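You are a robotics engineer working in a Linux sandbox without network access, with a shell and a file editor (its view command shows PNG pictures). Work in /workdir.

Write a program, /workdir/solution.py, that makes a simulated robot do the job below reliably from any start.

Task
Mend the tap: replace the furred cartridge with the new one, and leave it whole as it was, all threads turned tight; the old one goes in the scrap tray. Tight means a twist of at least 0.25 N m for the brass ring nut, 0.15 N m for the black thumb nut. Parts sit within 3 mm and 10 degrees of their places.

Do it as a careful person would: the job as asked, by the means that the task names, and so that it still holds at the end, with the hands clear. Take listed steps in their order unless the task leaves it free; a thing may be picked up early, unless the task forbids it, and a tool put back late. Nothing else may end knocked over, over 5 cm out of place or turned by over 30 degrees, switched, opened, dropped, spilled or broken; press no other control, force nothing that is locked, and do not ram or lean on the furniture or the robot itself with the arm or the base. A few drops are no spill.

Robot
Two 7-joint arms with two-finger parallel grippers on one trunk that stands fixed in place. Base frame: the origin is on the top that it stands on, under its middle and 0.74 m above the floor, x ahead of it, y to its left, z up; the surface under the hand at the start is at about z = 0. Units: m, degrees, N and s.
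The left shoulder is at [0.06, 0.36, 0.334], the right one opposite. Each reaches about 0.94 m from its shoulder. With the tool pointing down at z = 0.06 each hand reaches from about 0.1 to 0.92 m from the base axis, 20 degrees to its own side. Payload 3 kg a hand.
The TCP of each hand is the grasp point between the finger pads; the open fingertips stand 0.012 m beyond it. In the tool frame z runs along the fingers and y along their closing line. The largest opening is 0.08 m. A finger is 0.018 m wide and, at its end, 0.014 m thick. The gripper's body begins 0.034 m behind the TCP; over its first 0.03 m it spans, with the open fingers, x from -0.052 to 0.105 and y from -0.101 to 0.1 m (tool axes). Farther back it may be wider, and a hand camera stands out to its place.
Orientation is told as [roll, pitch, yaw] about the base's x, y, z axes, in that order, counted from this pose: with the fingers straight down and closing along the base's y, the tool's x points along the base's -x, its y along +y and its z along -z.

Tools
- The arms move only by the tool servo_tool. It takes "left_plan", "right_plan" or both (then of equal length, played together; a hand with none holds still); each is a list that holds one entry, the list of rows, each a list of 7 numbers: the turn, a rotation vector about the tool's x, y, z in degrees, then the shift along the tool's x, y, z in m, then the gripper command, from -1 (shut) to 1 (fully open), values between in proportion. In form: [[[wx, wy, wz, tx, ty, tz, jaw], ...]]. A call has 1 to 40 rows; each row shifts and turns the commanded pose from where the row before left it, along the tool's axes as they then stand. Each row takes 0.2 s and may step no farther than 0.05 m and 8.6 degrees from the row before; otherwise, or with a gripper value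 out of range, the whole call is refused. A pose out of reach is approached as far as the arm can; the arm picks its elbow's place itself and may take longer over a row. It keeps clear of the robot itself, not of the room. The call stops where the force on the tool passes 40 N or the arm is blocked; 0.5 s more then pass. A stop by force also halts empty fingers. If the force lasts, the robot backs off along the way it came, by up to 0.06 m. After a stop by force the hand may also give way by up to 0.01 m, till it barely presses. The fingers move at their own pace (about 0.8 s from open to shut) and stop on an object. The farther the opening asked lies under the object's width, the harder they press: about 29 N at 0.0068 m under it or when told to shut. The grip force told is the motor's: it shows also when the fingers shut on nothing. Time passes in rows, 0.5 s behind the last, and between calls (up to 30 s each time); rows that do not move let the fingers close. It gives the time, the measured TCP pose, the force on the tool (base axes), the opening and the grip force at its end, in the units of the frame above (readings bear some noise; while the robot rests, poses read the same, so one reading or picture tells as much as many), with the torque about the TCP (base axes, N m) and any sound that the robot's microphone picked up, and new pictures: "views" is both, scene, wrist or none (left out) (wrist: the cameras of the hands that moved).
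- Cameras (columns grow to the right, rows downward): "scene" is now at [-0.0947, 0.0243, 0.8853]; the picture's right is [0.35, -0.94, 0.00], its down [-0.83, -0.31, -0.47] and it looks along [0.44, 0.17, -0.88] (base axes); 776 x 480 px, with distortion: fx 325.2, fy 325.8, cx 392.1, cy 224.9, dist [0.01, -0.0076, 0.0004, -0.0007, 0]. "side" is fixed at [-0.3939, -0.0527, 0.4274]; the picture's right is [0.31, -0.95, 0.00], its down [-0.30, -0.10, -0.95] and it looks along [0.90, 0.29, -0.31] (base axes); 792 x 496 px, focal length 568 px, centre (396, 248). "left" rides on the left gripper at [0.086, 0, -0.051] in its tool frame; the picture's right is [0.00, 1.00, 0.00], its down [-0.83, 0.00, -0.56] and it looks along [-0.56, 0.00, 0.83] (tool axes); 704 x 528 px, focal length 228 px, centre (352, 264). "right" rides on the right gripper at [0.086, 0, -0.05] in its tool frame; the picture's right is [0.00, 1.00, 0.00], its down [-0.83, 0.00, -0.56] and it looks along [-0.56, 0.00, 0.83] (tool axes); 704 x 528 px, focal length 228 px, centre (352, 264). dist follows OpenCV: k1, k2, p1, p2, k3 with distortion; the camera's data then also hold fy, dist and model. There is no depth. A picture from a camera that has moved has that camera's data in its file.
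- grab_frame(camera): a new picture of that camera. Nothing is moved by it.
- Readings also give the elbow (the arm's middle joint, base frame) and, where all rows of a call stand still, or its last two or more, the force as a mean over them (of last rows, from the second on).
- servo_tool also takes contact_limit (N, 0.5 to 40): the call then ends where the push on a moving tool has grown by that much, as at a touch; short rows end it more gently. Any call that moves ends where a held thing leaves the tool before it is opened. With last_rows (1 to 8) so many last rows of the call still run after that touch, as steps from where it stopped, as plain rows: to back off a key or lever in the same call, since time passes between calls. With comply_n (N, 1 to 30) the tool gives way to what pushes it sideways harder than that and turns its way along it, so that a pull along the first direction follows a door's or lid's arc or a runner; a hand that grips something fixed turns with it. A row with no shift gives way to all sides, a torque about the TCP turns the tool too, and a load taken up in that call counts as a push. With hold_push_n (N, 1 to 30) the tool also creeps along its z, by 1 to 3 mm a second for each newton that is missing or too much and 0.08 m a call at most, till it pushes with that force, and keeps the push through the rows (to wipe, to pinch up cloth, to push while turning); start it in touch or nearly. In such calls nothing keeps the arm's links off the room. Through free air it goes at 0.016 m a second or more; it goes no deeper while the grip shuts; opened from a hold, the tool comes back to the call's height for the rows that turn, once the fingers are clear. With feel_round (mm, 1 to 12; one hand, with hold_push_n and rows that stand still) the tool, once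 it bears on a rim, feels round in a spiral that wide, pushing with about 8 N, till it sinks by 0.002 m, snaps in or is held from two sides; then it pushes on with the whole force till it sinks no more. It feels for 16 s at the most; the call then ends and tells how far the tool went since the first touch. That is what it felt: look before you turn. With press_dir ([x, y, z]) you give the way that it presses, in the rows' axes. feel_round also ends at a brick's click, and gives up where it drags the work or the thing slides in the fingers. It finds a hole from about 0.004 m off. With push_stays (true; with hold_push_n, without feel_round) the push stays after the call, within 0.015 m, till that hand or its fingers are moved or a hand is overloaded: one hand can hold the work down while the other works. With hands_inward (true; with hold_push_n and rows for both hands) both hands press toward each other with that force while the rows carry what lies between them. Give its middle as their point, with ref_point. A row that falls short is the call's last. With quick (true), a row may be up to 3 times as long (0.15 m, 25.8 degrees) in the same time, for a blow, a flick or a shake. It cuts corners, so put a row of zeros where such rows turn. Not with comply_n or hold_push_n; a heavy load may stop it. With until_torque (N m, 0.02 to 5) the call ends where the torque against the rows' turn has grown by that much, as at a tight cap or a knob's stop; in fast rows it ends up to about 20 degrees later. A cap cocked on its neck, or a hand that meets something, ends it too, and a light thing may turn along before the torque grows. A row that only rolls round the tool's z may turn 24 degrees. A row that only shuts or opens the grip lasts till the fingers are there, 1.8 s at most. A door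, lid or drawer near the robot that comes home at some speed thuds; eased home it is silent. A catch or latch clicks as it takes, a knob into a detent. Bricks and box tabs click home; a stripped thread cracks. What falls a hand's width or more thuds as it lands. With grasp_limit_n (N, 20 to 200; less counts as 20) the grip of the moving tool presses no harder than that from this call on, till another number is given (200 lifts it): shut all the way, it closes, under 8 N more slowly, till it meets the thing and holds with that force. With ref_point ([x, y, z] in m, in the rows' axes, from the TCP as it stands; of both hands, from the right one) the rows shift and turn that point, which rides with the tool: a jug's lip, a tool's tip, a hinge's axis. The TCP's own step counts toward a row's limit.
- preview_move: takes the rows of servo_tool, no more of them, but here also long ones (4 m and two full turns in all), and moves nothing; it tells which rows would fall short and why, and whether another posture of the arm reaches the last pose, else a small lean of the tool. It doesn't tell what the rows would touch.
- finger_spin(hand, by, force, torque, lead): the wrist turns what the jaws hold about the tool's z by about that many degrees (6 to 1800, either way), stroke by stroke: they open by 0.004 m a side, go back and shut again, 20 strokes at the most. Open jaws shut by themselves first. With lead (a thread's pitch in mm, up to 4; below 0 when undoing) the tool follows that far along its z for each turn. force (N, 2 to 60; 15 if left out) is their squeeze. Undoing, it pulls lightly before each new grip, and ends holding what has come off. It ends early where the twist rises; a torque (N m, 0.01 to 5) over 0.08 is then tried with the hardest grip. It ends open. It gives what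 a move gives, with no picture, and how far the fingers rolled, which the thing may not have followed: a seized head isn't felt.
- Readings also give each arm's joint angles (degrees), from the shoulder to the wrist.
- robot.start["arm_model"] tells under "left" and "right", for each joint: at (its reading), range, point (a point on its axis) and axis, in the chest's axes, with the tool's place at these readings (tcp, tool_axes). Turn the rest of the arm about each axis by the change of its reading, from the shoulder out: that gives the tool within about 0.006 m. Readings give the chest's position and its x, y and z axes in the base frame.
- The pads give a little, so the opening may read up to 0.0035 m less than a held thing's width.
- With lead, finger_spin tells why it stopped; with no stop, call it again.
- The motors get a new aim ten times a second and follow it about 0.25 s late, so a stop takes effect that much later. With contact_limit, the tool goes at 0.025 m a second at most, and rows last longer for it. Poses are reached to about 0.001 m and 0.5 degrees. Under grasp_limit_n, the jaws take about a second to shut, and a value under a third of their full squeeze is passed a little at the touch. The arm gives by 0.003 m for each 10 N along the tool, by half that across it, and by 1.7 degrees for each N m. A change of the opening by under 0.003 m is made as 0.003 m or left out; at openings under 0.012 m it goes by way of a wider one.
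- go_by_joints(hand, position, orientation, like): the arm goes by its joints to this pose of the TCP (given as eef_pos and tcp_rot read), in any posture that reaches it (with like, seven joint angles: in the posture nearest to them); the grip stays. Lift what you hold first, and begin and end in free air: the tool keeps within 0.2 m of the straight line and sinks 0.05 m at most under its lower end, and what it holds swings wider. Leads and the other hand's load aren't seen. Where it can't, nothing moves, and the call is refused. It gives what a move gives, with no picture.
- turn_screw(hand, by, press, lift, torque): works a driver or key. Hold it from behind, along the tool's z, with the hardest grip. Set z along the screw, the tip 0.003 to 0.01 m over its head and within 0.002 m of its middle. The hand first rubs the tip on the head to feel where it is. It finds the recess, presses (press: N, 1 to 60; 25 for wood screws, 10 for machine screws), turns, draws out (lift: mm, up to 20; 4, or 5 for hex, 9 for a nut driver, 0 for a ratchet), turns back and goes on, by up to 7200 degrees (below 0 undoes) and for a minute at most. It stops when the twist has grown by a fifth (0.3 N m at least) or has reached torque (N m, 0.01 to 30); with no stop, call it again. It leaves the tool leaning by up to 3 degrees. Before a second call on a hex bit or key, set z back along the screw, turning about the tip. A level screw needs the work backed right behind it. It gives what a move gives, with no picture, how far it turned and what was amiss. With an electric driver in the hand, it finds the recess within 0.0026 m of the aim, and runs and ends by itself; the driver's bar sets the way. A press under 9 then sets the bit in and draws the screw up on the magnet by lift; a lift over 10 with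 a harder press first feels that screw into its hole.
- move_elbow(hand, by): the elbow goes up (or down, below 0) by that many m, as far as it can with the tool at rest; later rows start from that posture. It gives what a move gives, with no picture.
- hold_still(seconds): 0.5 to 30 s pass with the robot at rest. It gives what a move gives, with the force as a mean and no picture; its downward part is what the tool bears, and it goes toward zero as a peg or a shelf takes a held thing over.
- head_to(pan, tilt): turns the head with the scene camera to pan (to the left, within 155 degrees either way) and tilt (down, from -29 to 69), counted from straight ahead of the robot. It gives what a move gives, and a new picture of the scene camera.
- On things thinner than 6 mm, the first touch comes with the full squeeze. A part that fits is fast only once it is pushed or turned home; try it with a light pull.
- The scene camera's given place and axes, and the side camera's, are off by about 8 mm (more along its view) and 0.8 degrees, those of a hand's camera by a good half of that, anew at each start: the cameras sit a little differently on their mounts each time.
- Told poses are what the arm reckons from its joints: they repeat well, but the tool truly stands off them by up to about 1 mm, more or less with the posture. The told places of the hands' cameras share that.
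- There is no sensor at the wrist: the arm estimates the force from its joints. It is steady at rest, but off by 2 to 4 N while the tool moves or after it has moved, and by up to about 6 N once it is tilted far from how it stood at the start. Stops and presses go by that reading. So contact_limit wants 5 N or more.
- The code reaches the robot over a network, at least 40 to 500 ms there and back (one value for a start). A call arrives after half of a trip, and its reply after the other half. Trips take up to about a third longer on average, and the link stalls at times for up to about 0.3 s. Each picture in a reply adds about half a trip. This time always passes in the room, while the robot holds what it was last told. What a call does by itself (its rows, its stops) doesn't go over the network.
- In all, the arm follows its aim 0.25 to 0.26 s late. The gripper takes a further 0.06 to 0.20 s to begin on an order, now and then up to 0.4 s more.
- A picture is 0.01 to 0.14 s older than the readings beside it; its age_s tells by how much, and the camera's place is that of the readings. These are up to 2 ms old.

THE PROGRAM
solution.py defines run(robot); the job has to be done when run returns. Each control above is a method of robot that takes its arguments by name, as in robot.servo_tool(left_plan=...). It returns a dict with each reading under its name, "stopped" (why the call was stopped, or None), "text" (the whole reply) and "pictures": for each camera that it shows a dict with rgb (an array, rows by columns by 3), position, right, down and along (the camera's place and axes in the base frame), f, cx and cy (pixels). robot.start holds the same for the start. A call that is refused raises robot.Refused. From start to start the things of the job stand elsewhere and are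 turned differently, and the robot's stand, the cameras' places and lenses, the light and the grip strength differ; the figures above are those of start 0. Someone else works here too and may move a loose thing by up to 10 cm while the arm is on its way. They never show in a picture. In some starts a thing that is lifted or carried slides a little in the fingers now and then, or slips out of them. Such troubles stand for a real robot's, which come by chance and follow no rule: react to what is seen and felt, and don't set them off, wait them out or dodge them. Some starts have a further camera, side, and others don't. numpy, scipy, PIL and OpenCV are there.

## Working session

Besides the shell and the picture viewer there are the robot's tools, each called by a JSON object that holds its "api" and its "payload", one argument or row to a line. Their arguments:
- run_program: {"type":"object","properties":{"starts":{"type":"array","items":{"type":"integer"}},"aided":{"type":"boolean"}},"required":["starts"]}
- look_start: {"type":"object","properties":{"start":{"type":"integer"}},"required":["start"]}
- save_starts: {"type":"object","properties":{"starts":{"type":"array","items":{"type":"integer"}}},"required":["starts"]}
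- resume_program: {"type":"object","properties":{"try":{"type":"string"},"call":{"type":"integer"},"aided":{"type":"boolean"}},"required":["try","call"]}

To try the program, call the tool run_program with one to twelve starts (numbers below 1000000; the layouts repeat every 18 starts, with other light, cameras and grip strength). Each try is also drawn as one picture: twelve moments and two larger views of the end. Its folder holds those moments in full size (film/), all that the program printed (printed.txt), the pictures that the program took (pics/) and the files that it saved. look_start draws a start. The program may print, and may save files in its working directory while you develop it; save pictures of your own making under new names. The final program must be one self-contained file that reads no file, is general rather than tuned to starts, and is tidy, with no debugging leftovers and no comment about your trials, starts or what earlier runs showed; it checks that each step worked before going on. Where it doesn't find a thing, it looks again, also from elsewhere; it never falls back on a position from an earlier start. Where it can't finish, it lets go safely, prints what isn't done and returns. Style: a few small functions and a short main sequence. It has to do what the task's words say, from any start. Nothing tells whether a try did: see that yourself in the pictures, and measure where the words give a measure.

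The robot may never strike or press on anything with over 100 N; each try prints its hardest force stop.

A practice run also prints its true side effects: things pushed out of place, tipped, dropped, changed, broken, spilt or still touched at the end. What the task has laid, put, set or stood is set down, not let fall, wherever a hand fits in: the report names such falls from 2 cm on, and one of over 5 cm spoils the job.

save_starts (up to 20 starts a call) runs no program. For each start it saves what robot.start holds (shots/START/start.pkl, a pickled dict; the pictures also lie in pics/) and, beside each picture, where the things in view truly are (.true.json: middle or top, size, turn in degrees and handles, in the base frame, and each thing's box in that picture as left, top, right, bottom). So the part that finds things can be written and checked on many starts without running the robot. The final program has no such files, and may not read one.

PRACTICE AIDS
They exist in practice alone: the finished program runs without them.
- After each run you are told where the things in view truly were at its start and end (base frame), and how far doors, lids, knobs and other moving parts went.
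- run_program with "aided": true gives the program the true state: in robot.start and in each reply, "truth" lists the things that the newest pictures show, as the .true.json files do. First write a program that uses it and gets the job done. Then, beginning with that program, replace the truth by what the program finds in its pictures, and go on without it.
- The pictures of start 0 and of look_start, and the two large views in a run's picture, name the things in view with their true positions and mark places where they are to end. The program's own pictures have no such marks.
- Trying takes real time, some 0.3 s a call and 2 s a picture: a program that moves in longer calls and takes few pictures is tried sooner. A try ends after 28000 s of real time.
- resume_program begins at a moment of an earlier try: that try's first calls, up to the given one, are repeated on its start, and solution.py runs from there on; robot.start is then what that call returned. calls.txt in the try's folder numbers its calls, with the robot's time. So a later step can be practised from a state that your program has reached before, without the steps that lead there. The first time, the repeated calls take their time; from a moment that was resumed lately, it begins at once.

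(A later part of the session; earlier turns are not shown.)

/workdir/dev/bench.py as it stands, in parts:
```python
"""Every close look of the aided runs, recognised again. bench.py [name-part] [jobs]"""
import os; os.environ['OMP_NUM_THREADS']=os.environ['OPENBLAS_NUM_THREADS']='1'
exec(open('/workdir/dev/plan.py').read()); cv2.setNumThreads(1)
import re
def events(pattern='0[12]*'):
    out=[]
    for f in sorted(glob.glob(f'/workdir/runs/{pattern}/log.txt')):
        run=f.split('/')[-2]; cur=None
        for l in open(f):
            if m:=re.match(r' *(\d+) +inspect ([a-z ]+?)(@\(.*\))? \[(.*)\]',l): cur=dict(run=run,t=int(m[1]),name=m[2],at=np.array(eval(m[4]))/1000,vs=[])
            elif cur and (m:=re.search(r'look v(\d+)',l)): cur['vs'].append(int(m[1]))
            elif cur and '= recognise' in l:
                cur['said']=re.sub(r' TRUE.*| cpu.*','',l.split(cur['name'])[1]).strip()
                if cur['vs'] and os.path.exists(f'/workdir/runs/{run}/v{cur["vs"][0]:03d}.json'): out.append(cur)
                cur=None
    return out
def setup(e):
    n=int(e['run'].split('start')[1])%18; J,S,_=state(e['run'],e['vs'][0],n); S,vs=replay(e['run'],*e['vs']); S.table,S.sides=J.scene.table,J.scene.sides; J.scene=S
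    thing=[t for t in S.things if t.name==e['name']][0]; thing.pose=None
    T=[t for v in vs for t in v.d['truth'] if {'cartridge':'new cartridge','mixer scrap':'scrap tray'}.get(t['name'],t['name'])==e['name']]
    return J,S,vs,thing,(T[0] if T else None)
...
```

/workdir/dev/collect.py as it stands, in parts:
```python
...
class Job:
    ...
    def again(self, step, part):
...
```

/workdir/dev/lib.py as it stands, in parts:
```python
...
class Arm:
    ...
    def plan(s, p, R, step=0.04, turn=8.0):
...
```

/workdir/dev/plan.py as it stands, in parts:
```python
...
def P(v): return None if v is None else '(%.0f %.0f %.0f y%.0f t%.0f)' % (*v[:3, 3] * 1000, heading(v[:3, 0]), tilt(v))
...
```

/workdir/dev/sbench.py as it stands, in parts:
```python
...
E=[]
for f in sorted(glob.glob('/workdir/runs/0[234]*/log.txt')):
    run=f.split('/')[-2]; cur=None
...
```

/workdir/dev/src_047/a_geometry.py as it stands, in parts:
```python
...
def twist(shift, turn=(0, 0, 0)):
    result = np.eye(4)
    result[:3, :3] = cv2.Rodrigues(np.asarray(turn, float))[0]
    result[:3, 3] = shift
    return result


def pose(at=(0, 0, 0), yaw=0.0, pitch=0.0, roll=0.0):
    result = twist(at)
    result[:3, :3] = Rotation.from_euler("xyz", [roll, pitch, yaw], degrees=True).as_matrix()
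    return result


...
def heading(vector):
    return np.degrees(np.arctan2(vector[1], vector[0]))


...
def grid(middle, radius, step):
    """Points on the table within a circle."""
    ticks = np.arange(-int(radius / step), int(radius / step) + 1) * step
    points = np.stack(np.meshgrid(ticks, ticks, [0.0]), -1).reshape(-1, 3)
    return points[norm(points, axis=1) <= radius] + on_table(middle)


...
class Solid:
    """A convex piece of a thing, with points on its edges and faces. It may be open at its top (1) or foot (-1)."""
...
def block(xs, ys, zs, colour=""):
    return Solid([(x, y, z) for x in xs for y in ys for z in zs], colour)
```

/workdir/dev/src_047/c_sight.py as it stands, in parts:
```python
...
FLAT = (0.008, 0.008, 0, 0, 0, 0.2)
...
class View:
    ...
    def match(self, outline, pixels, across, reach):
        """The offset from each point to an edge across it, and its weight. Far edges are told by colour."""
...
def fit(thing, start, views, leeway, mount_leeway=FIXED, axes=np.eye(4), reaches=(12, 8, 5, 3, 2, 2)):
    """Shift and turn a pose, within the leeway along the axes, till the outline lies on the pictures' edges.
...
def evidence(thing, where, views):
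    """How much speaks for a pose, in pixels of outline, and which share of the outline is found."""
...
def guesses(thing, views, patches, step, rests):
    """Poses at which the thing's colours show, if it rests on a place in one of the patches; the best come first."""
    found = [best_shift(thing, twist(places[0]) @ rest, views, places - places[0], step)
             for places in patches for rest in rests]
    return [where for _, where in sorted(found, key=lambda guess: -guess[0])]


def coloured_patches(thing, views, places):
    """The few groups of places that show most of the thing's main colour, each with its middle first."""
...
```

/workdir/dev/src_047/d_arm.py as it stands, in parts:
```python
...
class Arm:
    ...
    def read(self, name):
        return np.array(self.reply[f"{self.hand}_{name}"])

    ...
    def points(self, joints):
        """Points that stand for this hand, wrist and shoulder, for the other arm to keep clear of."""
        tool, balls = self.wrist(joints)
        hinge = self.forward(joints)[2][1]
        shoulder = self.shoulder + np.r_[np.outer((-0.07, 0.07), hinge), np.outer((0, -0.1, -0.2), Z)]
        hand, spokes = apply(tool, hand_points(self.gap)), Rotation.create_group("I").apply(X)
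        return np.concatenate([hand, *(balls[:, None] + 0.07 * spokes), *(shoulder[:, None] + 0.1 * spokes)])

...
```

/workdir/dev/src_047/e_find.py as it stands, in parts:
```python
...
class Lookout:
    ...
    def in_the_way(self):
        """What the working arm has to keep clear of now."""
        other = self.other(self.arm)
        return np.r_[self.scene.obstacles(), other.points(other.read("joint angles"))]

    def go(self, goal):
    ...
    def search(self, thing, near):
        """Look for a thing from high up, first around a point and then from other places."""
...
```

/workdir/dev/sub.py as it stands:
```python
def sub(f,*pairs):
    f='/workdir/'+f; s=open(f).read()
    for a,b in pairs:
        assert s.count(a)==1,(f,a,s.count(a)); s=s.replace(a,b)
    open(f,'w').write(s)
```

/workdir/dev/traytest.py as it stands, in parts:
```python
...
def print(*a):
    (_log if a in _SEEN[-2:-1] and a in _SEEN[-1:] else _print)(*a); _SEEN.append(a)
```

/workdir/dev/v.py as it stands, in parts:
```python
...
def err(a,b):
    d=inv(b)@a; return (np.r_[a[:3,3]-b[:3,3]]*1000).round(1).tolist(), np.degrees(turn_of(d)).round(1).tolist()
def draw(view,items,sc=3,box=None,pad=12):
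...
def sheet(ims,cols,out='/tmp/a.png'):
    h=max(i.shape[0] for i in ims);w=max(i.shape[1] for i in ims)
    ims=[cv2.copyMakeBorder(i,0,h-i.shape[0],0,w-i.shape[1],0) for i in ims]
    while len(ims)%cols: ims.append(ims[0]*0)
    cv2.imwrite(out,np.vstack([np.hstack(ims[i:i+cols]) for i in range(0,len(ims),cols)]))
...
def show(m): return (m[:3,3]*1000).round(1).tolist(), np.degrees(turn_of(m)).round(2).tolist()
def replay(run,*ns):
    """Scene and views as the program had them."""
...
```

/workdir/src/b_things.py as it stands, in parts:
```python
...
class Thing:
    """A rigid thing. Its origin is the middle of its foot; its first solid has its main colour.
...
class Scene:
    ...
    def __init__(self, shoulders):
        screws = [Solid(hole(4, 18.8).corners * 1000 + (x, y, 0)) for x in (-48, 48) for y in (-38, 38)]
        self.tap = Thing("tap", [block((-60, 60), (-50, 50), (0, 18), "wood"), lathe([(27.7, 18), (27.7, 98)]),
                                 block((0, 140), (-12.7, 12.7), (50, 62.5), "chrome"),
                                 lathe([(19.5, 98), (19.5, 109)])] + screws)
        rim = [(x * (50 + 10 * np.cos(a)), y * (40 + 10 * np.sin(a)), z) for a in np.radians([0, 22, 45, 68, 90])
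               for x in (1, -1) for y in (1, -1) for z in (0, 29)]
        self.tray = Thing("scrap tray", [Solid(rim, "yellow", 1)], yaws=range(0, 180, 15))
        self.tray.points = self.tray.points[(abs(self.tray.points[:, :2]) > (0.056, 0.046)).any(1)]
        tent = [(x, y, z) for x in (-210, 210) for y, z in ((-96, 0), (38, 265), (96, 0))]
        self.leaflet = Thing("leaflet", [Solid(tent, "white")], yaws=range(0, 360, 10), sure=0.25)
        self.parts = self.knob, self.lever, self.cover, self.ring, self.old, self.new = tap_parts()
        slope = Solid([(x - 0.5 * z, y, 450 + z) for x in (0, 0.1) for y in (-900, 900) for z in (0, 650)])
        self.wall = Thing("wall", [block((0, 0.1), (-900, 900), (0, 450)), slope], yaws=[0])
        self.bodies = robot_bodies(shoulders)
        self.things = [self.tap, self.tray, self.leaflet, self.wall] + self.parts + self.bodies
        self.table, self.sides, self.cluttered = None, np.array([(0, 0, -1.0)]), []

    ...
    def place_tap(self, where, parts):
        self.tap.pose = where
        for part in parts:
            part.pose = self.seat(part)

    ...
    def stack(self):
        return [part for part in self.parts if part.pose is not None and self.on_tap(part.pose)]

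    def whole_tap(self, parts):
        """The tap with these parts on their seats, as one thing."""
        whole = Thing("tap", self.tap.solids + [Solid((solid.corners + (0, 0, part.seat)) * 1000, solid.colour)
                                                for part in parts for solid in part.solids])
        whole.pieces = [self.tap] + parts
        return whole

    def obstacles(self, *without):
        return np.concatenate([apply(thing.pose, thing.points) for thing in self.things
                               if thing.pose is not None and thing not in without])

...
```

```bash
cd /workdir && cat dev/v.py | head -60; grep -h "= calibrate" runs/0[234]*/log.txt | awk '$1>150' | cut -c1-60 | tr -s ' ' | tr '\n' ';' | cut -c1-2500
```

```text
"""Offline helpers on top of the production modules."""
import sys,glob,json,pickle,time,os
for f in ('a_geometry','b_things','c_sight'): exec(compile(open(os.environ.get('SRC','/workdir/src')+f'/{f}.py').read(),f,'exec'))
NAMES={'cartridge':'new cartridge'}
CENTRE={'new cartridge':(0,-.0015,0),'furred cartridge':(0,-.0015,0),'mixer lever':(.0305,0,0)}
def true_pose(t):
    n=NAMES.get(t['name'],t['name']); return pose((*t['centre'][:2],max(0,t['foot_top_z'][0])),t['yaw'])@twist(-np.array(CENTRE.get(n,(0,0,0))))
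def load(f):
    f=f[:-4] if f.endswith('.png') else f
    d=json.load(open(f+'.json')); d['rgb']=cv2.imread(f+'.png')[:,:,::-1].copy(); d['file']=f; return d
def start(n):
    s=pickle.load(open(f'/workdir/shots/{n}/start.pkl','rb')); T={}
    for c in s['pictures']:
        for t in json.load(open(f'/workdir/shots/{n}/pics/000_{c}.true.json'))['things']: T[NAMES.get(t['name'],t['name'])]=t
    T['scrap tray']=dict(T['mixer scrap'],name='scrap tray',centre=T['mixer scrap']['top'],foot_top_z=[0,.03]); return s,T
def err(a,b):
    d=inv(b)@a; return (np.r_[a[:3,3]-b[:3,3]]*1000).round(1).tolist(), np.degrees(turn_of(d)).round(1).tolist()
def draw(view,items,sc=3,box=None,pad=12):
    im=cv2.resize((np.exp(view.shades)-12).clip(0,255).astype(np.uint8)[:,:,::-1],None,fx=sc,fy=sc,interpolation=cv2.INTER_CUBIC); allp=[]
    for k,(thing,T) in enumerate(items):
        uv=view.project(view.outline(thing,T)[0]); allp.append(uv)
        for u in uv: cv2.circle(im,tuple(np.round(((u+0.5)*sc-0.5)*16).astype(int)),13,[(0,255,0),(255,255,0),(0,255,255)][k%3],-1,cv2.LINE_AA,4)
    if box is None:
        uv=np.concatenate(allp); box=[*np.maximum(uv.min(0)-pad,0),*(uv.max(0)+pad)] if len(uv) else (0,0,50,50)
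    x0,y0,x1,y1=[int(v*sc) for v in box]
    return im[y0:y1,x0:x1]
def sheet(ims,cols,out='/tmp/a.png'):
    h=max(i.shape[0] for i in ims);w=max(i.shape[1] for i in ims)
    ims=[cv2.copyMakeBorder(i,0,h-i.shape[0],0,w-i.shape[1],0) for i in ims]
    while len(ims)%cols: ims.append(ims[0]*0)
    cv2.imwrite(out,np.vstack([np.hstack(ims[i:i+cols]) for i in range(0,len(ims),cols)]))
SH=[np.array([.06,.36,.334]),np.array([.06,-.36,.334])]
def hand_view(d,mount,S=None,load=None):
    return View(d,S.things if '043' in os.environ.get('SRC','') else S or Scene(SH),mount,[(None,gripper(d['gap']),np.array(d['tool']))])
def show(m): return (m[:3,3]*1000).round(1).tolist(), np.degrees(turn_of(m)).round(2).tolist()
def replay(run,*ns):
    """Scene and views as the program had them."""
    S=Scene(SH); vs=[]
    for n in ns:
        d=load(f'/workdir/runs/{run}/v{n:03d}')
        if not vs:
            for t,p in zip([t for t in S.things if len(d['scene'])==len(S.things) or t is not S.wall],d['scene']): t.pose=None if p is None else np.array(p)
        v=hand_view(d,np.array(d['mount']),S); v.d=d; vs.append(v)
        if d['load']: p=[p for p in S.parts if p.name==d['load']][0]; v.screens.append((p,p.solids,np.array(d['tool'])@np.array(d['grasp'])))
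    return S,vs
def P(v): return None if v is None else '(%.1f %.1f %.1f y%.0f t%.0f)' % (*v[:3, 3] * 1000, heading(v[:3, 0]), tilt(v))
 441 = calibrate (-3.2 3.7 3.0 y0 t1) None share 0.51 c; 370 = calibrate (4.0 -1.2 -2.0 y0 t0) None share 0.59 c; 414 = calibrate (0.2 -1.7 0.7 y0 t1) None share 0.56 c; 509 = calibrate (3.5 0.3 1.2 y0 t0) None share 0.56 cp; 384 = calibrate (3.7 -0.7 -7.7 y0 t0) None share 0.58 ; 274 = calibrate (0.7 1.7 3.2 y-0 t1) None share 0.61 cpu; 275 = calibrate (0.4 0.5 8.8 y-0 t0) None share 0.48 cpu; 738 = calibrate (0.3 -1.7 1.3 y0 t1) None share 0.60 c; 413 = calibrate (2.7 -5.1 -10.6 y0 t0) None share 0.55 ; 926 = calibrate (0.1 -4.6 -4.1 y-0 t0) None share 0.58 ; 531 = calibrate (7.8 -3.9 3.0 y-0 t1) None share 0.61 ; 331 = calibrate (0.6 -4.1 4.3 y0 t0) None share 0.61 c; 980 = calibrate (-2.1 -3.0 9.1 y-0 t0) None share 0.55 ; 534 = calibrate (-2.8 1.3 0.2 y0 t0) None share 0.45 c; 604 = calibrate (0.6 -1.5 0.8 y-0 t0) None share 0.49 ; 710 = calibrate (3.2 0.3 1.4 y0 t0) None share 0.56 cp; 600 = calibrate (-0.5 0.4 -3.8 y-0 t1) None share 0.49 ; 889 = calibrate (0.4 -2.0 0.8 y-0 t0) None share 0.57 ; 825 = calibrate (0.9 -0.2 8.1 y0 t0) None share 0.50 c; 710 = calibrate (-1.4 -2.6 -4.2 y0 t0) None share 0.57 ; 459 = calibrate (-2.4 -0.1 2.9 y0 t0) None share 0.64 ; 536 = calibrate (-4.0 -6.1 -9.7 y-0 t1) None share 0.27 ;
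```

```bash
cd /workdir && cat > /tmp/t.py <<'EOF'
src=open('/workdir/dev/tap222.py').read().split("S.place_tap(w,[])")[0]
exec(src); print('mount at start',show(M))
exec(open('/workdir/dev/bench.py').read().split("if __name__")[0])
ims=[]
for e in events('048*')[1:]:
    if norm(e['at'][:2]-(.257,-.046))<.015:
        J,S,vs,thing,T=setup(e); t=pose((.257,-.046,0)); w=fit(thing,t,vs,FLAT,reaches=(3,2,2))
        print(e['vs'],P(w),np.round(evidence(thing,w,vs),2),[round(evidence(thing,fit(thing,w,[v],FLAT,reaches=(3,2,2)),[v])[1],2) for v in vs])
        if len(ims)<6: ims+=[draw(v,[(thing,w)],sc=5) for v in vs]
sheet(ims,3)
EOF
python /tmp/t.py
```

```text
(318 -191 -0 y-45 t0) (np.float64(3879.3796958239136), np.float64(0.5352627270619918))
mount at start ([-3.6, -1.6, -7.5], [-0.06, -0.46, -0.26])
[16, 17, 18] (257 -46 -0 y-1 t0) [-24.34   0.26] [np.float64(0.6), np.float64(0.62), np.float64(0.6)]
[25, 26, 27] (256 -45 -0 y-0 t0) [1.81 0.3 ] [np.float64(0.61), np.float64(0.39), np.float64(0.59)]
[37, 38, 39] (257 -47 -0 y1 t0) [-2.9   0.29] [np.float64(0.31), np.float64(0.61), np.float64(0.25)]
[46, 47, 48] (257 -46 -0 y-1 t0) [-18.1    0.27] [np.float64(0.46), np.float64(0.64), np.float64(0.6)]
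[58, 59, 60] (257 -47 -0 y-0 t0) [-6.69  0.29] [np.float64(0.25), np.float64(0.61), np.float64(0.6)]
[80, 81, 82] (256 -46 -0 y-0 t0) [-5.04  0.29] [np.float64(0.42), np.float64(0.62), np.float64(0.61)]
```

View /tmp/a.png

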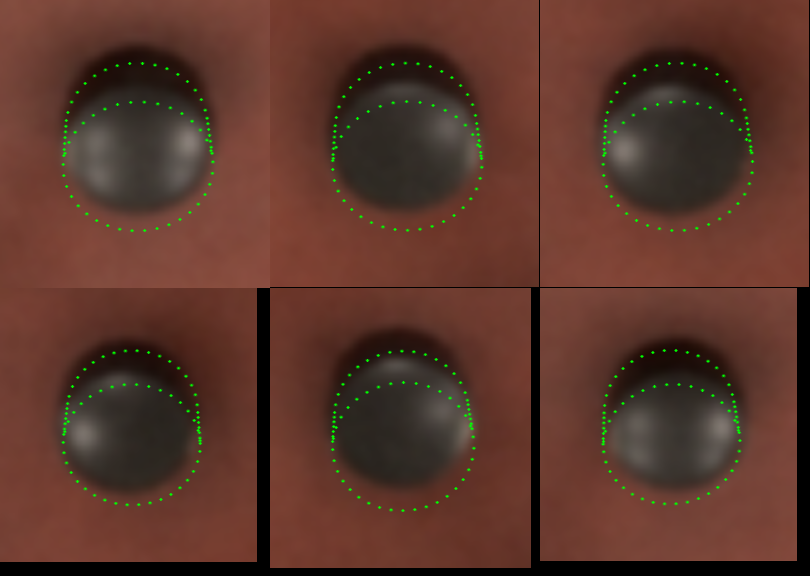

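```bash
cd /workdir && cat > dev/caltest.py <<'EOF'
import os; os.environ['OMP_NUM_THREADS']=os.environ['OPENBLAS_NUM_THREADS']='1'
exec(open('/workdir/dev/plan.py').read())
ims=[]
for known in (0,1):
    S,vs=replay('048_start222',*range(1,7))
    if known: S.old.pose=pose((.328,-.181,.118),-134,75)@pose(yaw=90)
    whole=S.whole_tap([]); at=S.tap.pose[:3,3]; step=whole.size/40
    starts=guesses(whole,vs,coloured_patches(whole,vs,grid(at,.05,step)),step,[pose(yaw=heading(S.tap.pose[:3,0]))])
    for st in (starts[0],S.tap.pose):
        for v in vs: v.pose=v.told
        w=fit(whole,st,vs,FLAT,(0.003, 0.003, 0.005) + (0.005,) * 3,reaches=(20, 16, 12, 8, 6, 4, 3, 2, 2))
        print(known,P(st),P(w),show(inv(vs[0].told)@vs[0].pose),np.round(evidence(whole,w,vs),2))
    ims+=[draw(v,[(whole,w)],sc=2) for v in vs[3:]]
sheet(ims,3)
EOF
python dev/caltest.py
```

```text
0 (324 -191 0 y-45 t0) (317 -191 0 y-44 t0) ([-4.0, -6.1, -9.7], [-0.68, -0.44, -0.24]) [2.33033e+03 5.30000e-01]
0 (318 -191 0 y-45 t0) (317 -191 0 y-44 t0) ([-4.0, -6.1, -9.8], [-0.68, -0.44, -0.24]) [2.33594e+03 5.30000e-01]
1 (324 -191 0 y-45 t0) (317 -191 0 y-45 t0) ([-3.9, -6.2, -9.6], [-0.69, -0.46, -0.25]) [2.51429e+03 5.80000e-01]
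1 (318 -191 0 y-45 t0) (317 -191 0 y-45 t0) ([-3.9, -6.1, -9.6], [-0.68, -0.46, -0.26]) [2.51246e+03 5.80000e-01]
```

View /tmp/a.png

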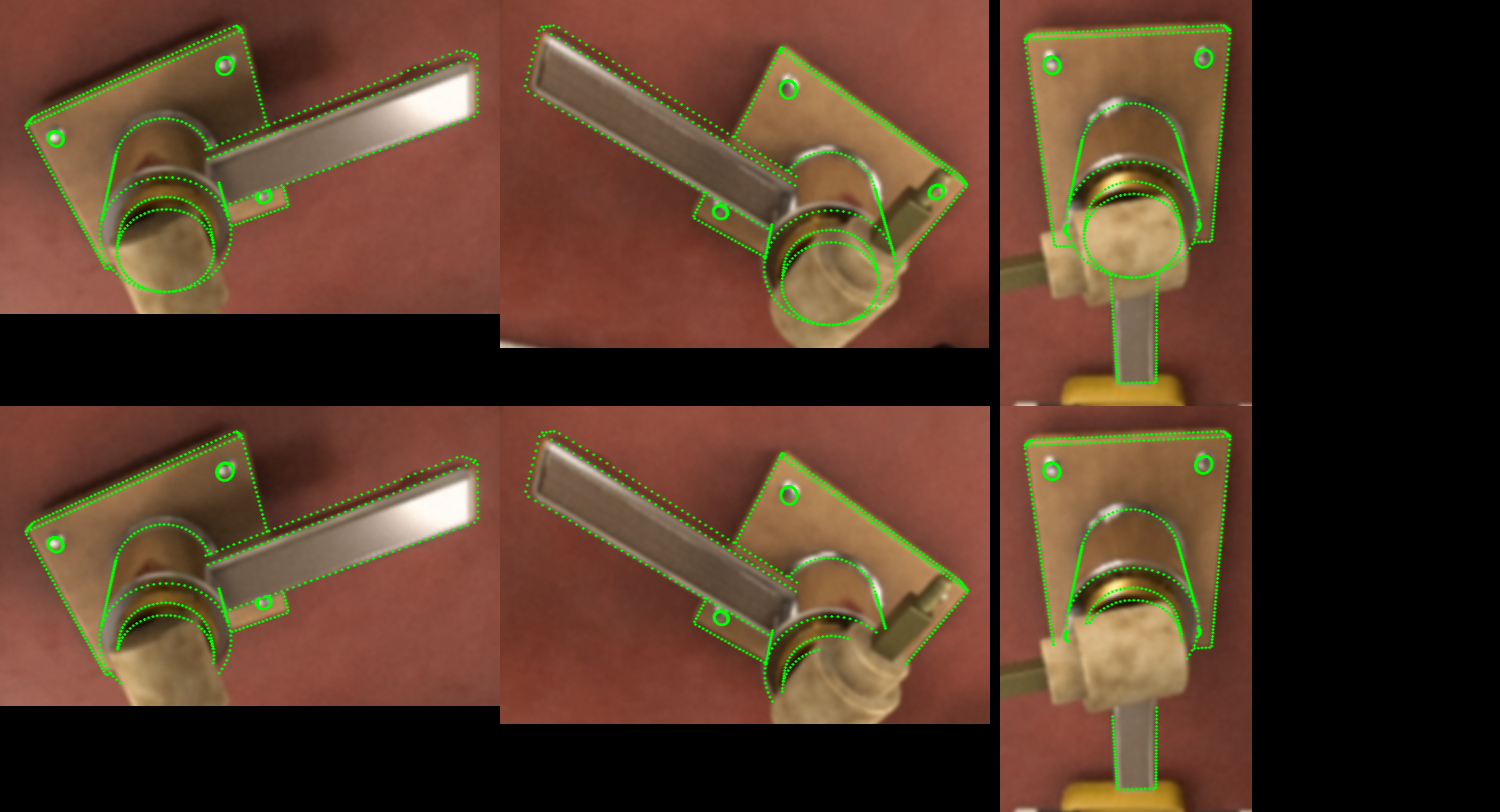

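```bash
cd /workdir && cat > dev/caltest.py <<'EOF'
import os; os.environ['OMP_NUM_THREADS']=os.environ['OPENBLAS_NUM_THREADS']='1'
exec(open('/workdir/dev/plan.py').read())
ims=[]
ML=(0.003, 0.003, 0.005) + (0.005,) * 3
for known in (1,):
    S,vs=replay('048_start222',*range(1,7))
    if known: S.old.pose=pose((.328,-.181,.118),-134,75)@pose(yaw=90)
    whole=S.whole_tap([]); at=S.tap.pose[:3,3]
    for m0,reaches in [(twist((-.0036,-.0016,-.0075),np.radians([-0.06, -0.46, -0.26])),(3,2,2,2))]+[(twist((0,y,0)),r) for y in (-.004,0,.004) for r in ((20, 16, 12, 8, 6, 4, 3, 2, 2),(6,4,3,3,2,2))]:
        for v in vs: v.pose=v.told@m0
        w=fit(whole,S.tap.pose,vs,FLAT,ML,reaches=reaches)
        print(show(m0)[0],len(reaches),P(w),show(inv(vs[0].told)@vs[0].pose),np.round(evidence(whole,w,vs),2).tolist())
        if not ims: ims+=[draw(v,[(whole,w)],sc=2) for v in vs[3:]]
sheet(ims,3)
EOF
python dev/caltest.py
```

```text
[-3.6, -1.6, -7.5] 4 (317 -191 -0 y-45 t0) ([-3.3, -1.1, -7.2], [0.05, -0.54, -0.33]) [2240.65, 0.55]
[0.0, -4.0, 0.0] 9 (317 -191 -0 y-44 t0) ([-3.9, -6.3, -9.7], [-0.71, -0.45, -0.25]) [2526.75, 0.58]
[0.0, -4.0, 0.0] 6 (318 -191 -0 y-45 t0) ([-3.7, -6.2, -9.4], [-0.68, -0.48, -0.27]) [2522.04, 0.58]
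[0.0, 0.0, 0.0] 9 (317 -191 0 y-45 t0) ([-3.9, -6.1, -9.6], [-0.68, -0.46, -0.26]) [2512.46, 0.58]
[0.0, 0.0, 0.0] 6 (318 -191 0 y-45 t0) ([-3.3, -5.8, -8.8], [-0.6, -0.53, -0.32]) [2520.69, 0.58]
[0.0, 4.0, 0.0] 9 (317 -191 0 y-45 t0) ([-3.8, -6.1, -9.7], [-0.67, -0.46, -0.26]) [2503.36, 0.58]
[0.0, 4.0, 0.0] 6 (318 -191 0 y-45 t0) ([-2.8, -5.0, -5.8], [-0.36, -0.56, -0.34]) [2395.43, 0.56]
```

View /tmp/a.png

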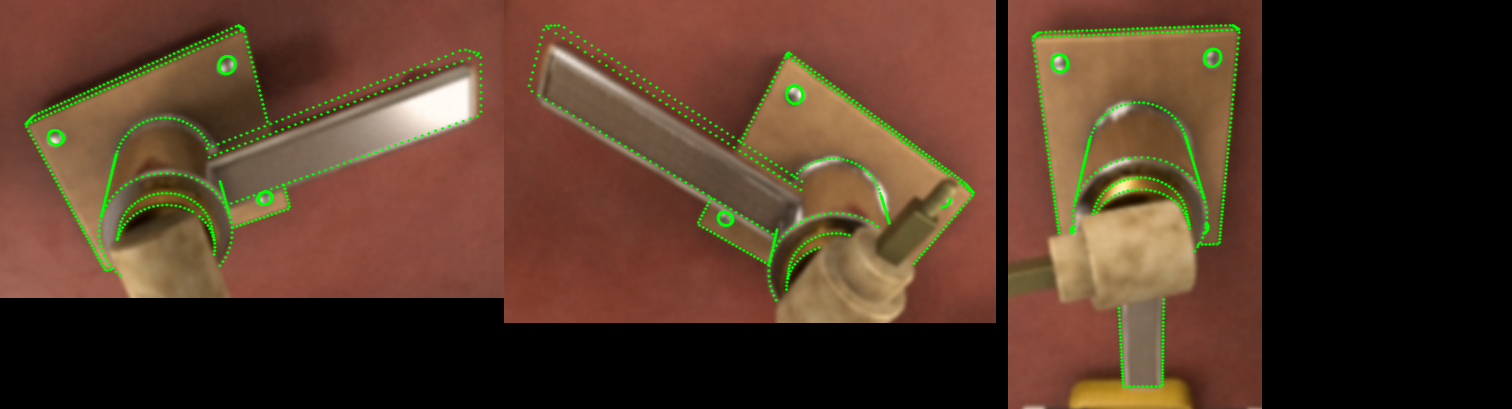

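```bash
cd /workdir && cat > dev/spout.py <<'EOF'
import os; os.environ['OMP_NUM_THREADS']=os.environ['OPENBLAS_NUM_THREADS']='1'
exec(open('/workdir/dev/plan.py').read())
runs=[f.split('/')[-2] for f in sorted(glob.glob('/workdir/runs/0[34]*/v006.json')) if '048' not in f]
ims=[]
for run in runs[::max(1,len(runs)//8)]:
    S,vs=replay(run,*range(1,7)); S,(v7,)=replay(run,7); M=np.array(v7.d['mount'])
    for v in vs: v.pose=v.told@M; v.scene=S
    out=[]
    for z in np.arange(58,74,1.5):
        t=Thing('s',[block((40,140),(-12.7,12.7),(z-.2,z),'chrome')]); t.pieces=[S.tap]
        out.append(round(evidence(t,S.tap.pose,vs)[1],2))
    print(run,int(run.split('start')[1])%18,show(M)[0],' '.join('%.2f'%o for o in out))
    if len(ims)<9: ims+=[draw(v,[(S.tap,S.tap.pose)],sc=2) for v in vs[3:]]
print(np.arange(58,74,1.5))
sheet(ims,3)
EOF
python dev/spout.py
```

```text
037_start158 14 [1.9, 1.5, 3.8] 0.45 0.50 0.53 0.53 0.54 0.52 0.53 0.56 0.59 0.58 0.54
037_start167 5 [0.1, -0.7, 0.9] 0.40 0.46 0.51 0.53 0.51 0.48 0.47 0.48 0.51 0.53 0.49
039_start176 14 [-2.3, -0.1, 2.7] 0.36 0.42 0.47 0.51 0.53 0.51 0.52 0.55 0.59 0.57 0.52
040_start256311 9 [-5.2, 4.8, -6.0] 0.39 0.42 0.45 0.51 0.55 0.56 0.56 0.58 0.56 0.51 0.43
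041_start182 2 [3.3, 0.7, -7.1] 0.46 0.52 0.52 0.51 0.51 0.48 0.51 0.54 0.56 0.53 0.48
041_start191 11 [-1.4, -0.6, 2.8] 0.40 0.43 0.46 0.47 0.50 0.50 0.52 0.55 0.55 0.50 0.44
042_start200 2 [-2.0, -2.4, 12.0] 0.36 0.41 0.45 0.48 0.51 0.50 0.49 0.45 0.41 0.36 0.33
044_start3 3 [4.1, -0.2, -0.0] 0.33 0.36 0.38 0.41 0.35 0.35 0.43 0.50 0.51 0.49 0.44
[58.  59.5 61.  62.5 64.  65.5 67.  68.5 70.  71.5 73. ]
```

View /tmp/a.png

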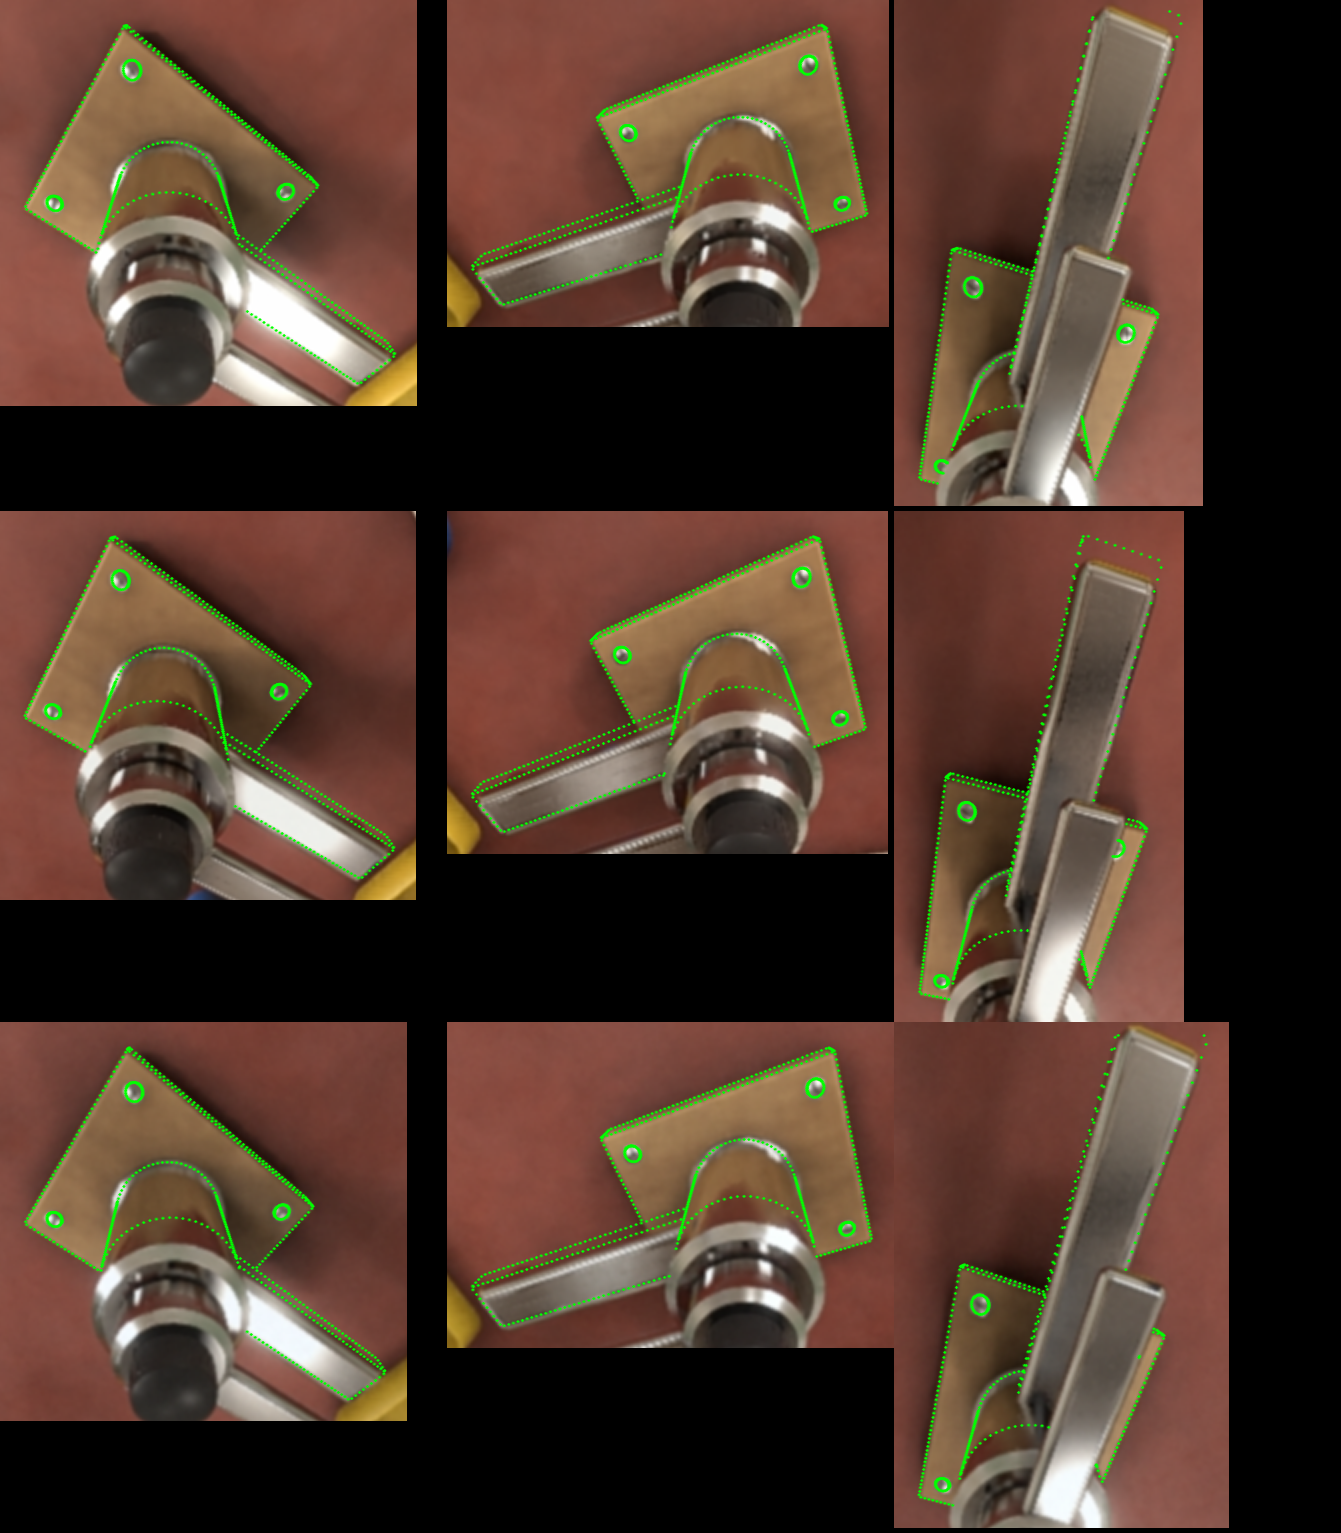

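```bash
cd /workdir && cat > dev/spout.py <<'EOF'
import os; os.environ['OMP_NUM_THREADS']=os.environ['OPENBLAS_NUM_THREADS']='1'
exec(open('/workdir/dev/plan.py').read())
runs=[f.split('/')[-2] for f in sorted(glob.glob('/workdir/runs/0[34]*/v006.json')) if '048' not in f]
ML=(0.003, 0.003, 0.005) + (0.005,) * 3; data=[]
for run in runs[::max(1,len(runs)//8)]:
    S,vs=replay(run,*range(1,7)); S,(v7,)=replay(run,7); M=np.array(v7.d['mount'])
    for v in vs: v.pose=v.told@M; v.scene=S
    whole=S.whole_tap(S.stack()); w2=Thing('t',whole.solids[:2]+whole.solids[3:]); w2.pieces=whole.pieces
    for v in vs: v.screens.append((0,[S.tap.solids[2]],S.tap.pose))
    w=fit(w2,S.tap.pose,vs,FLAT,ML,reaches=(3,2,2,2))
    for v in vs: v.screens.pop()
    print(run,show(M),show(inv(vs[0].told)@vs[0].pose),err(w,S.tap.pose)); data.append((S,w,vs[3:]))
S,vs=replay('048_start222',*range(1,7))
for v in vs: v.pose=v.told@twist((-.0036,-.0016,-.0075),np.radians([-0.06, -0.46, -0.26]))
S.old.pose=pose((.328,-.181,.118),-134,75)@pose(yaw=90)
w2=Thing('t',S.tap.solids[:2]+S.tap.solids[3:]); w2.pieces=[S.tap]
data.append((S,fit(w2,S.tap.pose,vs,FLAT,reaches=(3,2,2)),vs[3:]))
def spout(p):
    z0,z1,hw,th,L=p
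    return Solid([(x,y,z-d) for x,z in ((0,z0),(L,z1)) for y in (-hw,hw) for d in (0,th)],'chrome')
def score(p):
    t=Thing('s',[spout(p)]); s=0
    for S,w,vs in data:
        t.pieces=[S.tap]
        for v in vs: v.screens.append((0,[S.tap.solids[1]],w))
        s+=evidence(t,w,vs)[1]
        for v in vs: v.screens.pop()
    return s/len(data)
print('now',score((62.5,62.5,12.7,12.5,140)))
best=[]
for p in ([62.5,62.5,12.7,12.5,140],[72,62,12.7,12,140],[76,60,12,12,138]):
    p=np.array(p,float); s=score(p)
    for step in (2,1,.5):
        for _ in range(6):
            moved=False
            for k in range(5):
                for d in (step,-step):
                    q=p.copy(); q[k]+=d*(0.4 if k==2 else 1)
                    if q[3]>1 and (sq:=score(q))>s: p,s,moved=q,sq,True
            if not moved: break
    print(p,s); best.append((s,tuple(p)))
t=Thing('s',[spout(max(best)[1])]); ims=[]
for S,w,vs in data[-2:]:
    t.pieces=[S.tap]; ims+=[draw(v,[(t,w)],sc=3) for v in vs]
sheet(ims,3)
EOF
time python dev/spout.py
```

```text
037_start158 ([1.9, 1.5, 3.8], [0.04, -0.18, -0.15]) ([2.0, 1.4, 3.8], [0.02, -0.19, -0.15]) ([0.0, -0.0, -0.0], [-0.0, 0.0, 0.1])
037_start167 ([0.1, -0.7, 0.9], [0.23, 0.06, 0.03]) ([0.1, -0.6, 1.1], [0.24, 0.06, 0.02]) ([0.0, -0.0, 0.0], [0.0, 0.0, 0.1])
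039_start176 ([-2.3, -0.1, 2.7], [-0.35, 0.13, 0.11]) ([-2.2, -0.2, 2.7], [-0.38, 0.11, 0.1]) ([0.0, -0.0, -0.0], [0.0, -0.0, 0.2])
040_start256311 ([-5.2, 4.8, -6.0], [0.47, -0.06, 0.04]) ([-5.2, 5.0, -5.6], [0.5, -0.06, 0.04]) ([0.1, -0.0, -0.0], [-0.0, -0.0, 0.4])
041_start182 ([3.3, 0.7, -7.1], [0.34, -0.17, -0.16]) ([3.3, 0.6, -7.1], [0.33, -0.18, -0.16]) ([0.0, -0.0, -0.0], [-0.0, 0.0, 0.0])
041_start191 ([-1.4, -0.6, 2.8], [0.0, -0.05, -0.0]) ([-1.4, -0.6, 2.8], [-0.01, -0.04, 0.02]) ([0.0, -0.0, -0.0], [-0.0, 0.0, 0.2])
042_start200 ([-2.0, -2.4, 12.0], [0.4, 0.0, 0.03]) ([-1.8, -2.4, 12.3], [0.41, -0.06, -0.02]) ([0.0, -0.1, 0.0], [-0.0, 0.0, 0.4])
044_start3 ([4.1, -0.2, -0.0], [0.32, 0.1, 0.0]) ([4.1, -0.3, -0.1], [0.3, 0.1, 0.0]) ([0.0, 0.0, -0.0], [-0.0, -0.0, 0.0])
now 0.3553353723039015
[ 69.   69.5  12.1  10.  133. ] 0.7389487256832264
[ 69.   69.5  12.1  10.  133. ] 0.7389487256832264
[ 69.   69.5  12.   10.5 133. ] 0.739490288858599
real	0m52.911s
user	0m52.574s
sys	0m0.315s
```

View /tmp/a.png

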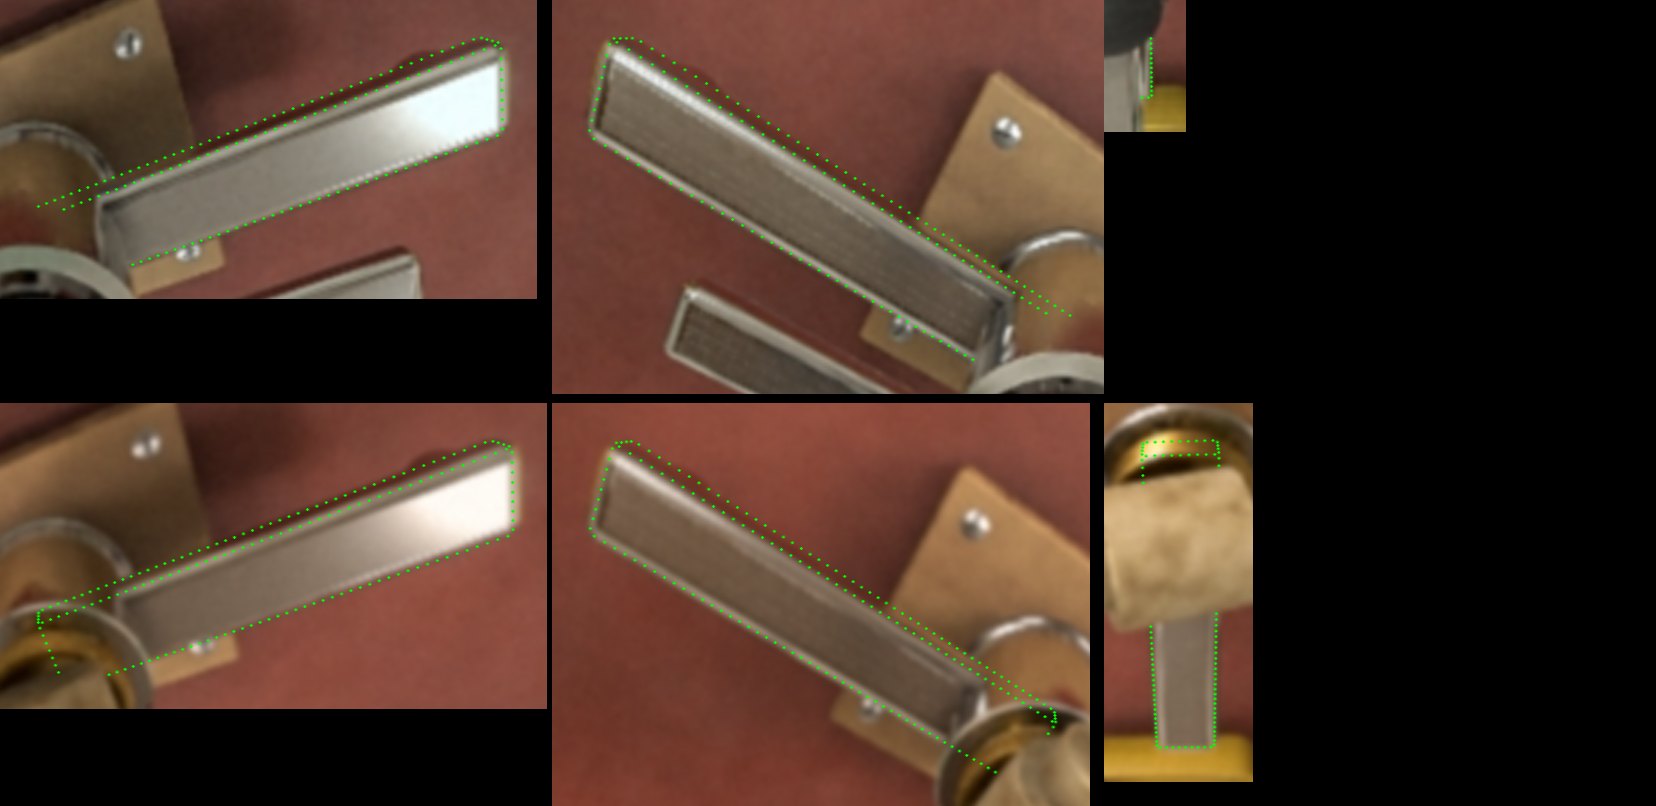

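```bash
cd /workdir && cat > /tmp/e.py <<'EOF'
exec(open('/workdir/dev/sub.py').read())
sub('src/b_things.py',('block((0, 140), (-12.7, 12.7), (50, 62.5), "chrome")','block((0, 133.3), (-12, 12), (58.5, 69.3), "chrome")'))
sub('src/e_find.py',
('''        """What the working arm has to keep clear of now."""
        other = self.other(self.arm)
        return np.r_[self.scene.obstacles(), other.points(other.read("joint angles"))]
''','''        """What the working arm has to keep clear of now. A lost part may be caught on top of the tap."""
        scene, other = self.scene, self.other(self.arm)
        lost = [part for part in scene.parts if part.pose is None and part not in (self.arm.load, other.load)]
        over_tap = [grid(scene.tap.pose[:3, 3], 0.7 * part.size, 0.01) + 0.16 * Z for part in lost]
        return np.concatenate([scene.obstacles(), other.points(other.read("joint angles")), *over_tap])
'''))
EOF
python /tmp/e.py; python dev/caltest.py
cat > dev/calall.py <<'EOF'
"""Every late (helper) calibration of the logged runs, done again."""
import os,re; os.environ['OMP_NUM_THREADS']=os.environ['OPENBLAS_NUM_THREADS']='1'
exec(open('/workdir/dev/plan.py').read())
for f in sorted(glob.glob('/workdir/runs/0[234]*/log.txt')):
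    run=f.split('/')[-2]; cur=None
    for l in open(f):
        if re.match(r' *\d+ +calibrate',l) and int(l.split()[0])>150: cur=[]
        elif cur is not None and (m:=re.search(r'look v(\d+)',l)): cur.append(int(m[1]))
        elif cur and '= calibrate' in l:
            if os.path.exists(f'/workdir/runs/{run}/v{cur[0]:03d}.json'):
                S,vs=replay(run,*cur); whole=S.whole_tap(S.stack())
                w=fit(whole,S.tap.pose,vs,FLAT,(0.003, 0.003, 0.005) + (0.005,) * 3,reaches=(20, 16, 12, 8, 6, 4, 3, 2, 2))
                print(run,len(cur),'stack',len(S.stack()),re.search(r'\(.*? y',l)[0][1:-2],'->',show(inv(vs[0].told)@vs[0].pose)[0],'%.2f'%evidence(whole,w,vs)[1])
            cur=None
EOF
python dev/calall.py
```

```text
[-3.6, -1.6, -7.5] 4 (318 -191 -0 y-45 t0) ([-3.0, -0.9, -6.8], [0.09, -0.56, -0.34]) [3235.05, 0.66]
[0.0, -4.0, 0.0] 9 (318 -191 -0 y-45 t0) ([-3.3, -1.0, -6.7], [0.08, -0.52, -0.3]) [3237.48, 0.66]
[0.0, -4.0, 0.0] 6 (318 -191 -0 y-45 t0) ([-3.3, -1.0, -6.7], [0.07, -0.52, -0.3]) [3236.22, 0.66]
[0.0, 0.0, 0.0] 9 (318 -191 -0 y-45 t0) ([-3.2, -0.9, -6.7], [0.09, -0.53, -0.31]) [3231.49, 0.66]
[0.0, 0.0, 0.0] 6 (318 -191 -0 y-45 t0) ([-3.2, -0.9, -6.7], [0.1, -0.53, -0.31]) [3232.95, 0.66]
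[0.0, 4.0, 0.0] 9 (318 -191 0 y-45 t0) ([-3.2, -0.8, -6.7], [0.11, -0.53, -0.31]) [3237.77, 0.66]
[0.0, 4.0, 0.0] 6 (318 -191 0 y-45 t0) ([-3.2, -0.8, -6.6], [0.12, -0.54, -0.32]) [3237.11, 0.66]
020_start13 6 stack 4 -3.2 3.7 3.0 -> [-3.2, 3.7, 3.0] 0.71
020_start4 6 stack 4 4.0 -1.2 -2.0 -> [4.1, -1.3, -2.2] 0.63
020_start7 6 stack 4 0.2 -1.7 0.7 -> [0.3, -1.9, 0.8] 0.61
020_start8 6 stack 4 3.5 0.3 1.2 -> [3.5, 0.3, 1.1] 0.69
025_start0 6 stack 3 3.7 -0.7 -7.7 -> [3.7, -1.0, -7.6] 0.61
025_start15 6 stack 5 0.7 1.7 3.2 -> [0.8, 1.5, 3.3] 0.62
025_start16 6 stack 5 0.4 0.5 8.8 -> [0.5, 0.2, 8.9] 0.58
025_start7 6 stack 3 0.3 -1.7 1.3 -> [0.3, -1.8, 1.3] 0.68
028_start153 6 stack 2 2.7 -5.1 -10.6 -> [2.3, -3.3, -7.1] 0.70
039_start174 6 stack 3 0.1 -4.6 -4.1 -> [0.1, -4.9, -4.1] 0.65
041_start182 6 stack 1 7.8 -3.9 3.0 -> [7.5, -1.1, 5.1] 0.59
041_start185 6 stack 4 0.6 -4.1 4.3 -> [0.6, -4.2, 4.2] 0.68
041_start187 6 stack 3 -2.1 -3.0 9.1 -> [-2.1, -3.1, 9.1] 0.72
044_start13 6 stack 1 -2.8 1.3 0.2 -> [-3.0, 3.3, 2.2] 0.70
044_start15 6 stack 1 0.6 -1.5 0.8 -> [0.8, 1.4, 3.0] 0.66
044_start8 6 stack 4 3.2 0.3 1.4 -> [3.2, 0.2, 1.2] 0.68
045_start10 6 stack 1 -0.5 0.4 -3.8 -> [-0.4, 2.4, -2.9] 0.67
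045_start15 6 stack 1 0.4 -2.0 0.8 -> [0.7, 1.5, 3.0] 0.66
045_start26 6 stack 2 0.9 -0.2 8.1 -> [1.0, -0.2, 8.2] 0.69
045_start3 6 stack 3 -1.4 -2.6 -4.2 -> [-1.5, -2.8, -4.3] 0.69
045_start6 6 stack 3 -2.4 -0.1 2.9 -> [-2.4, -0.3, 2.5] 0.70
048_start222 6 stack 0 -4.0 -6.1 -9.7 -> [-3.2, -0.9, -6.6] 0.60
```

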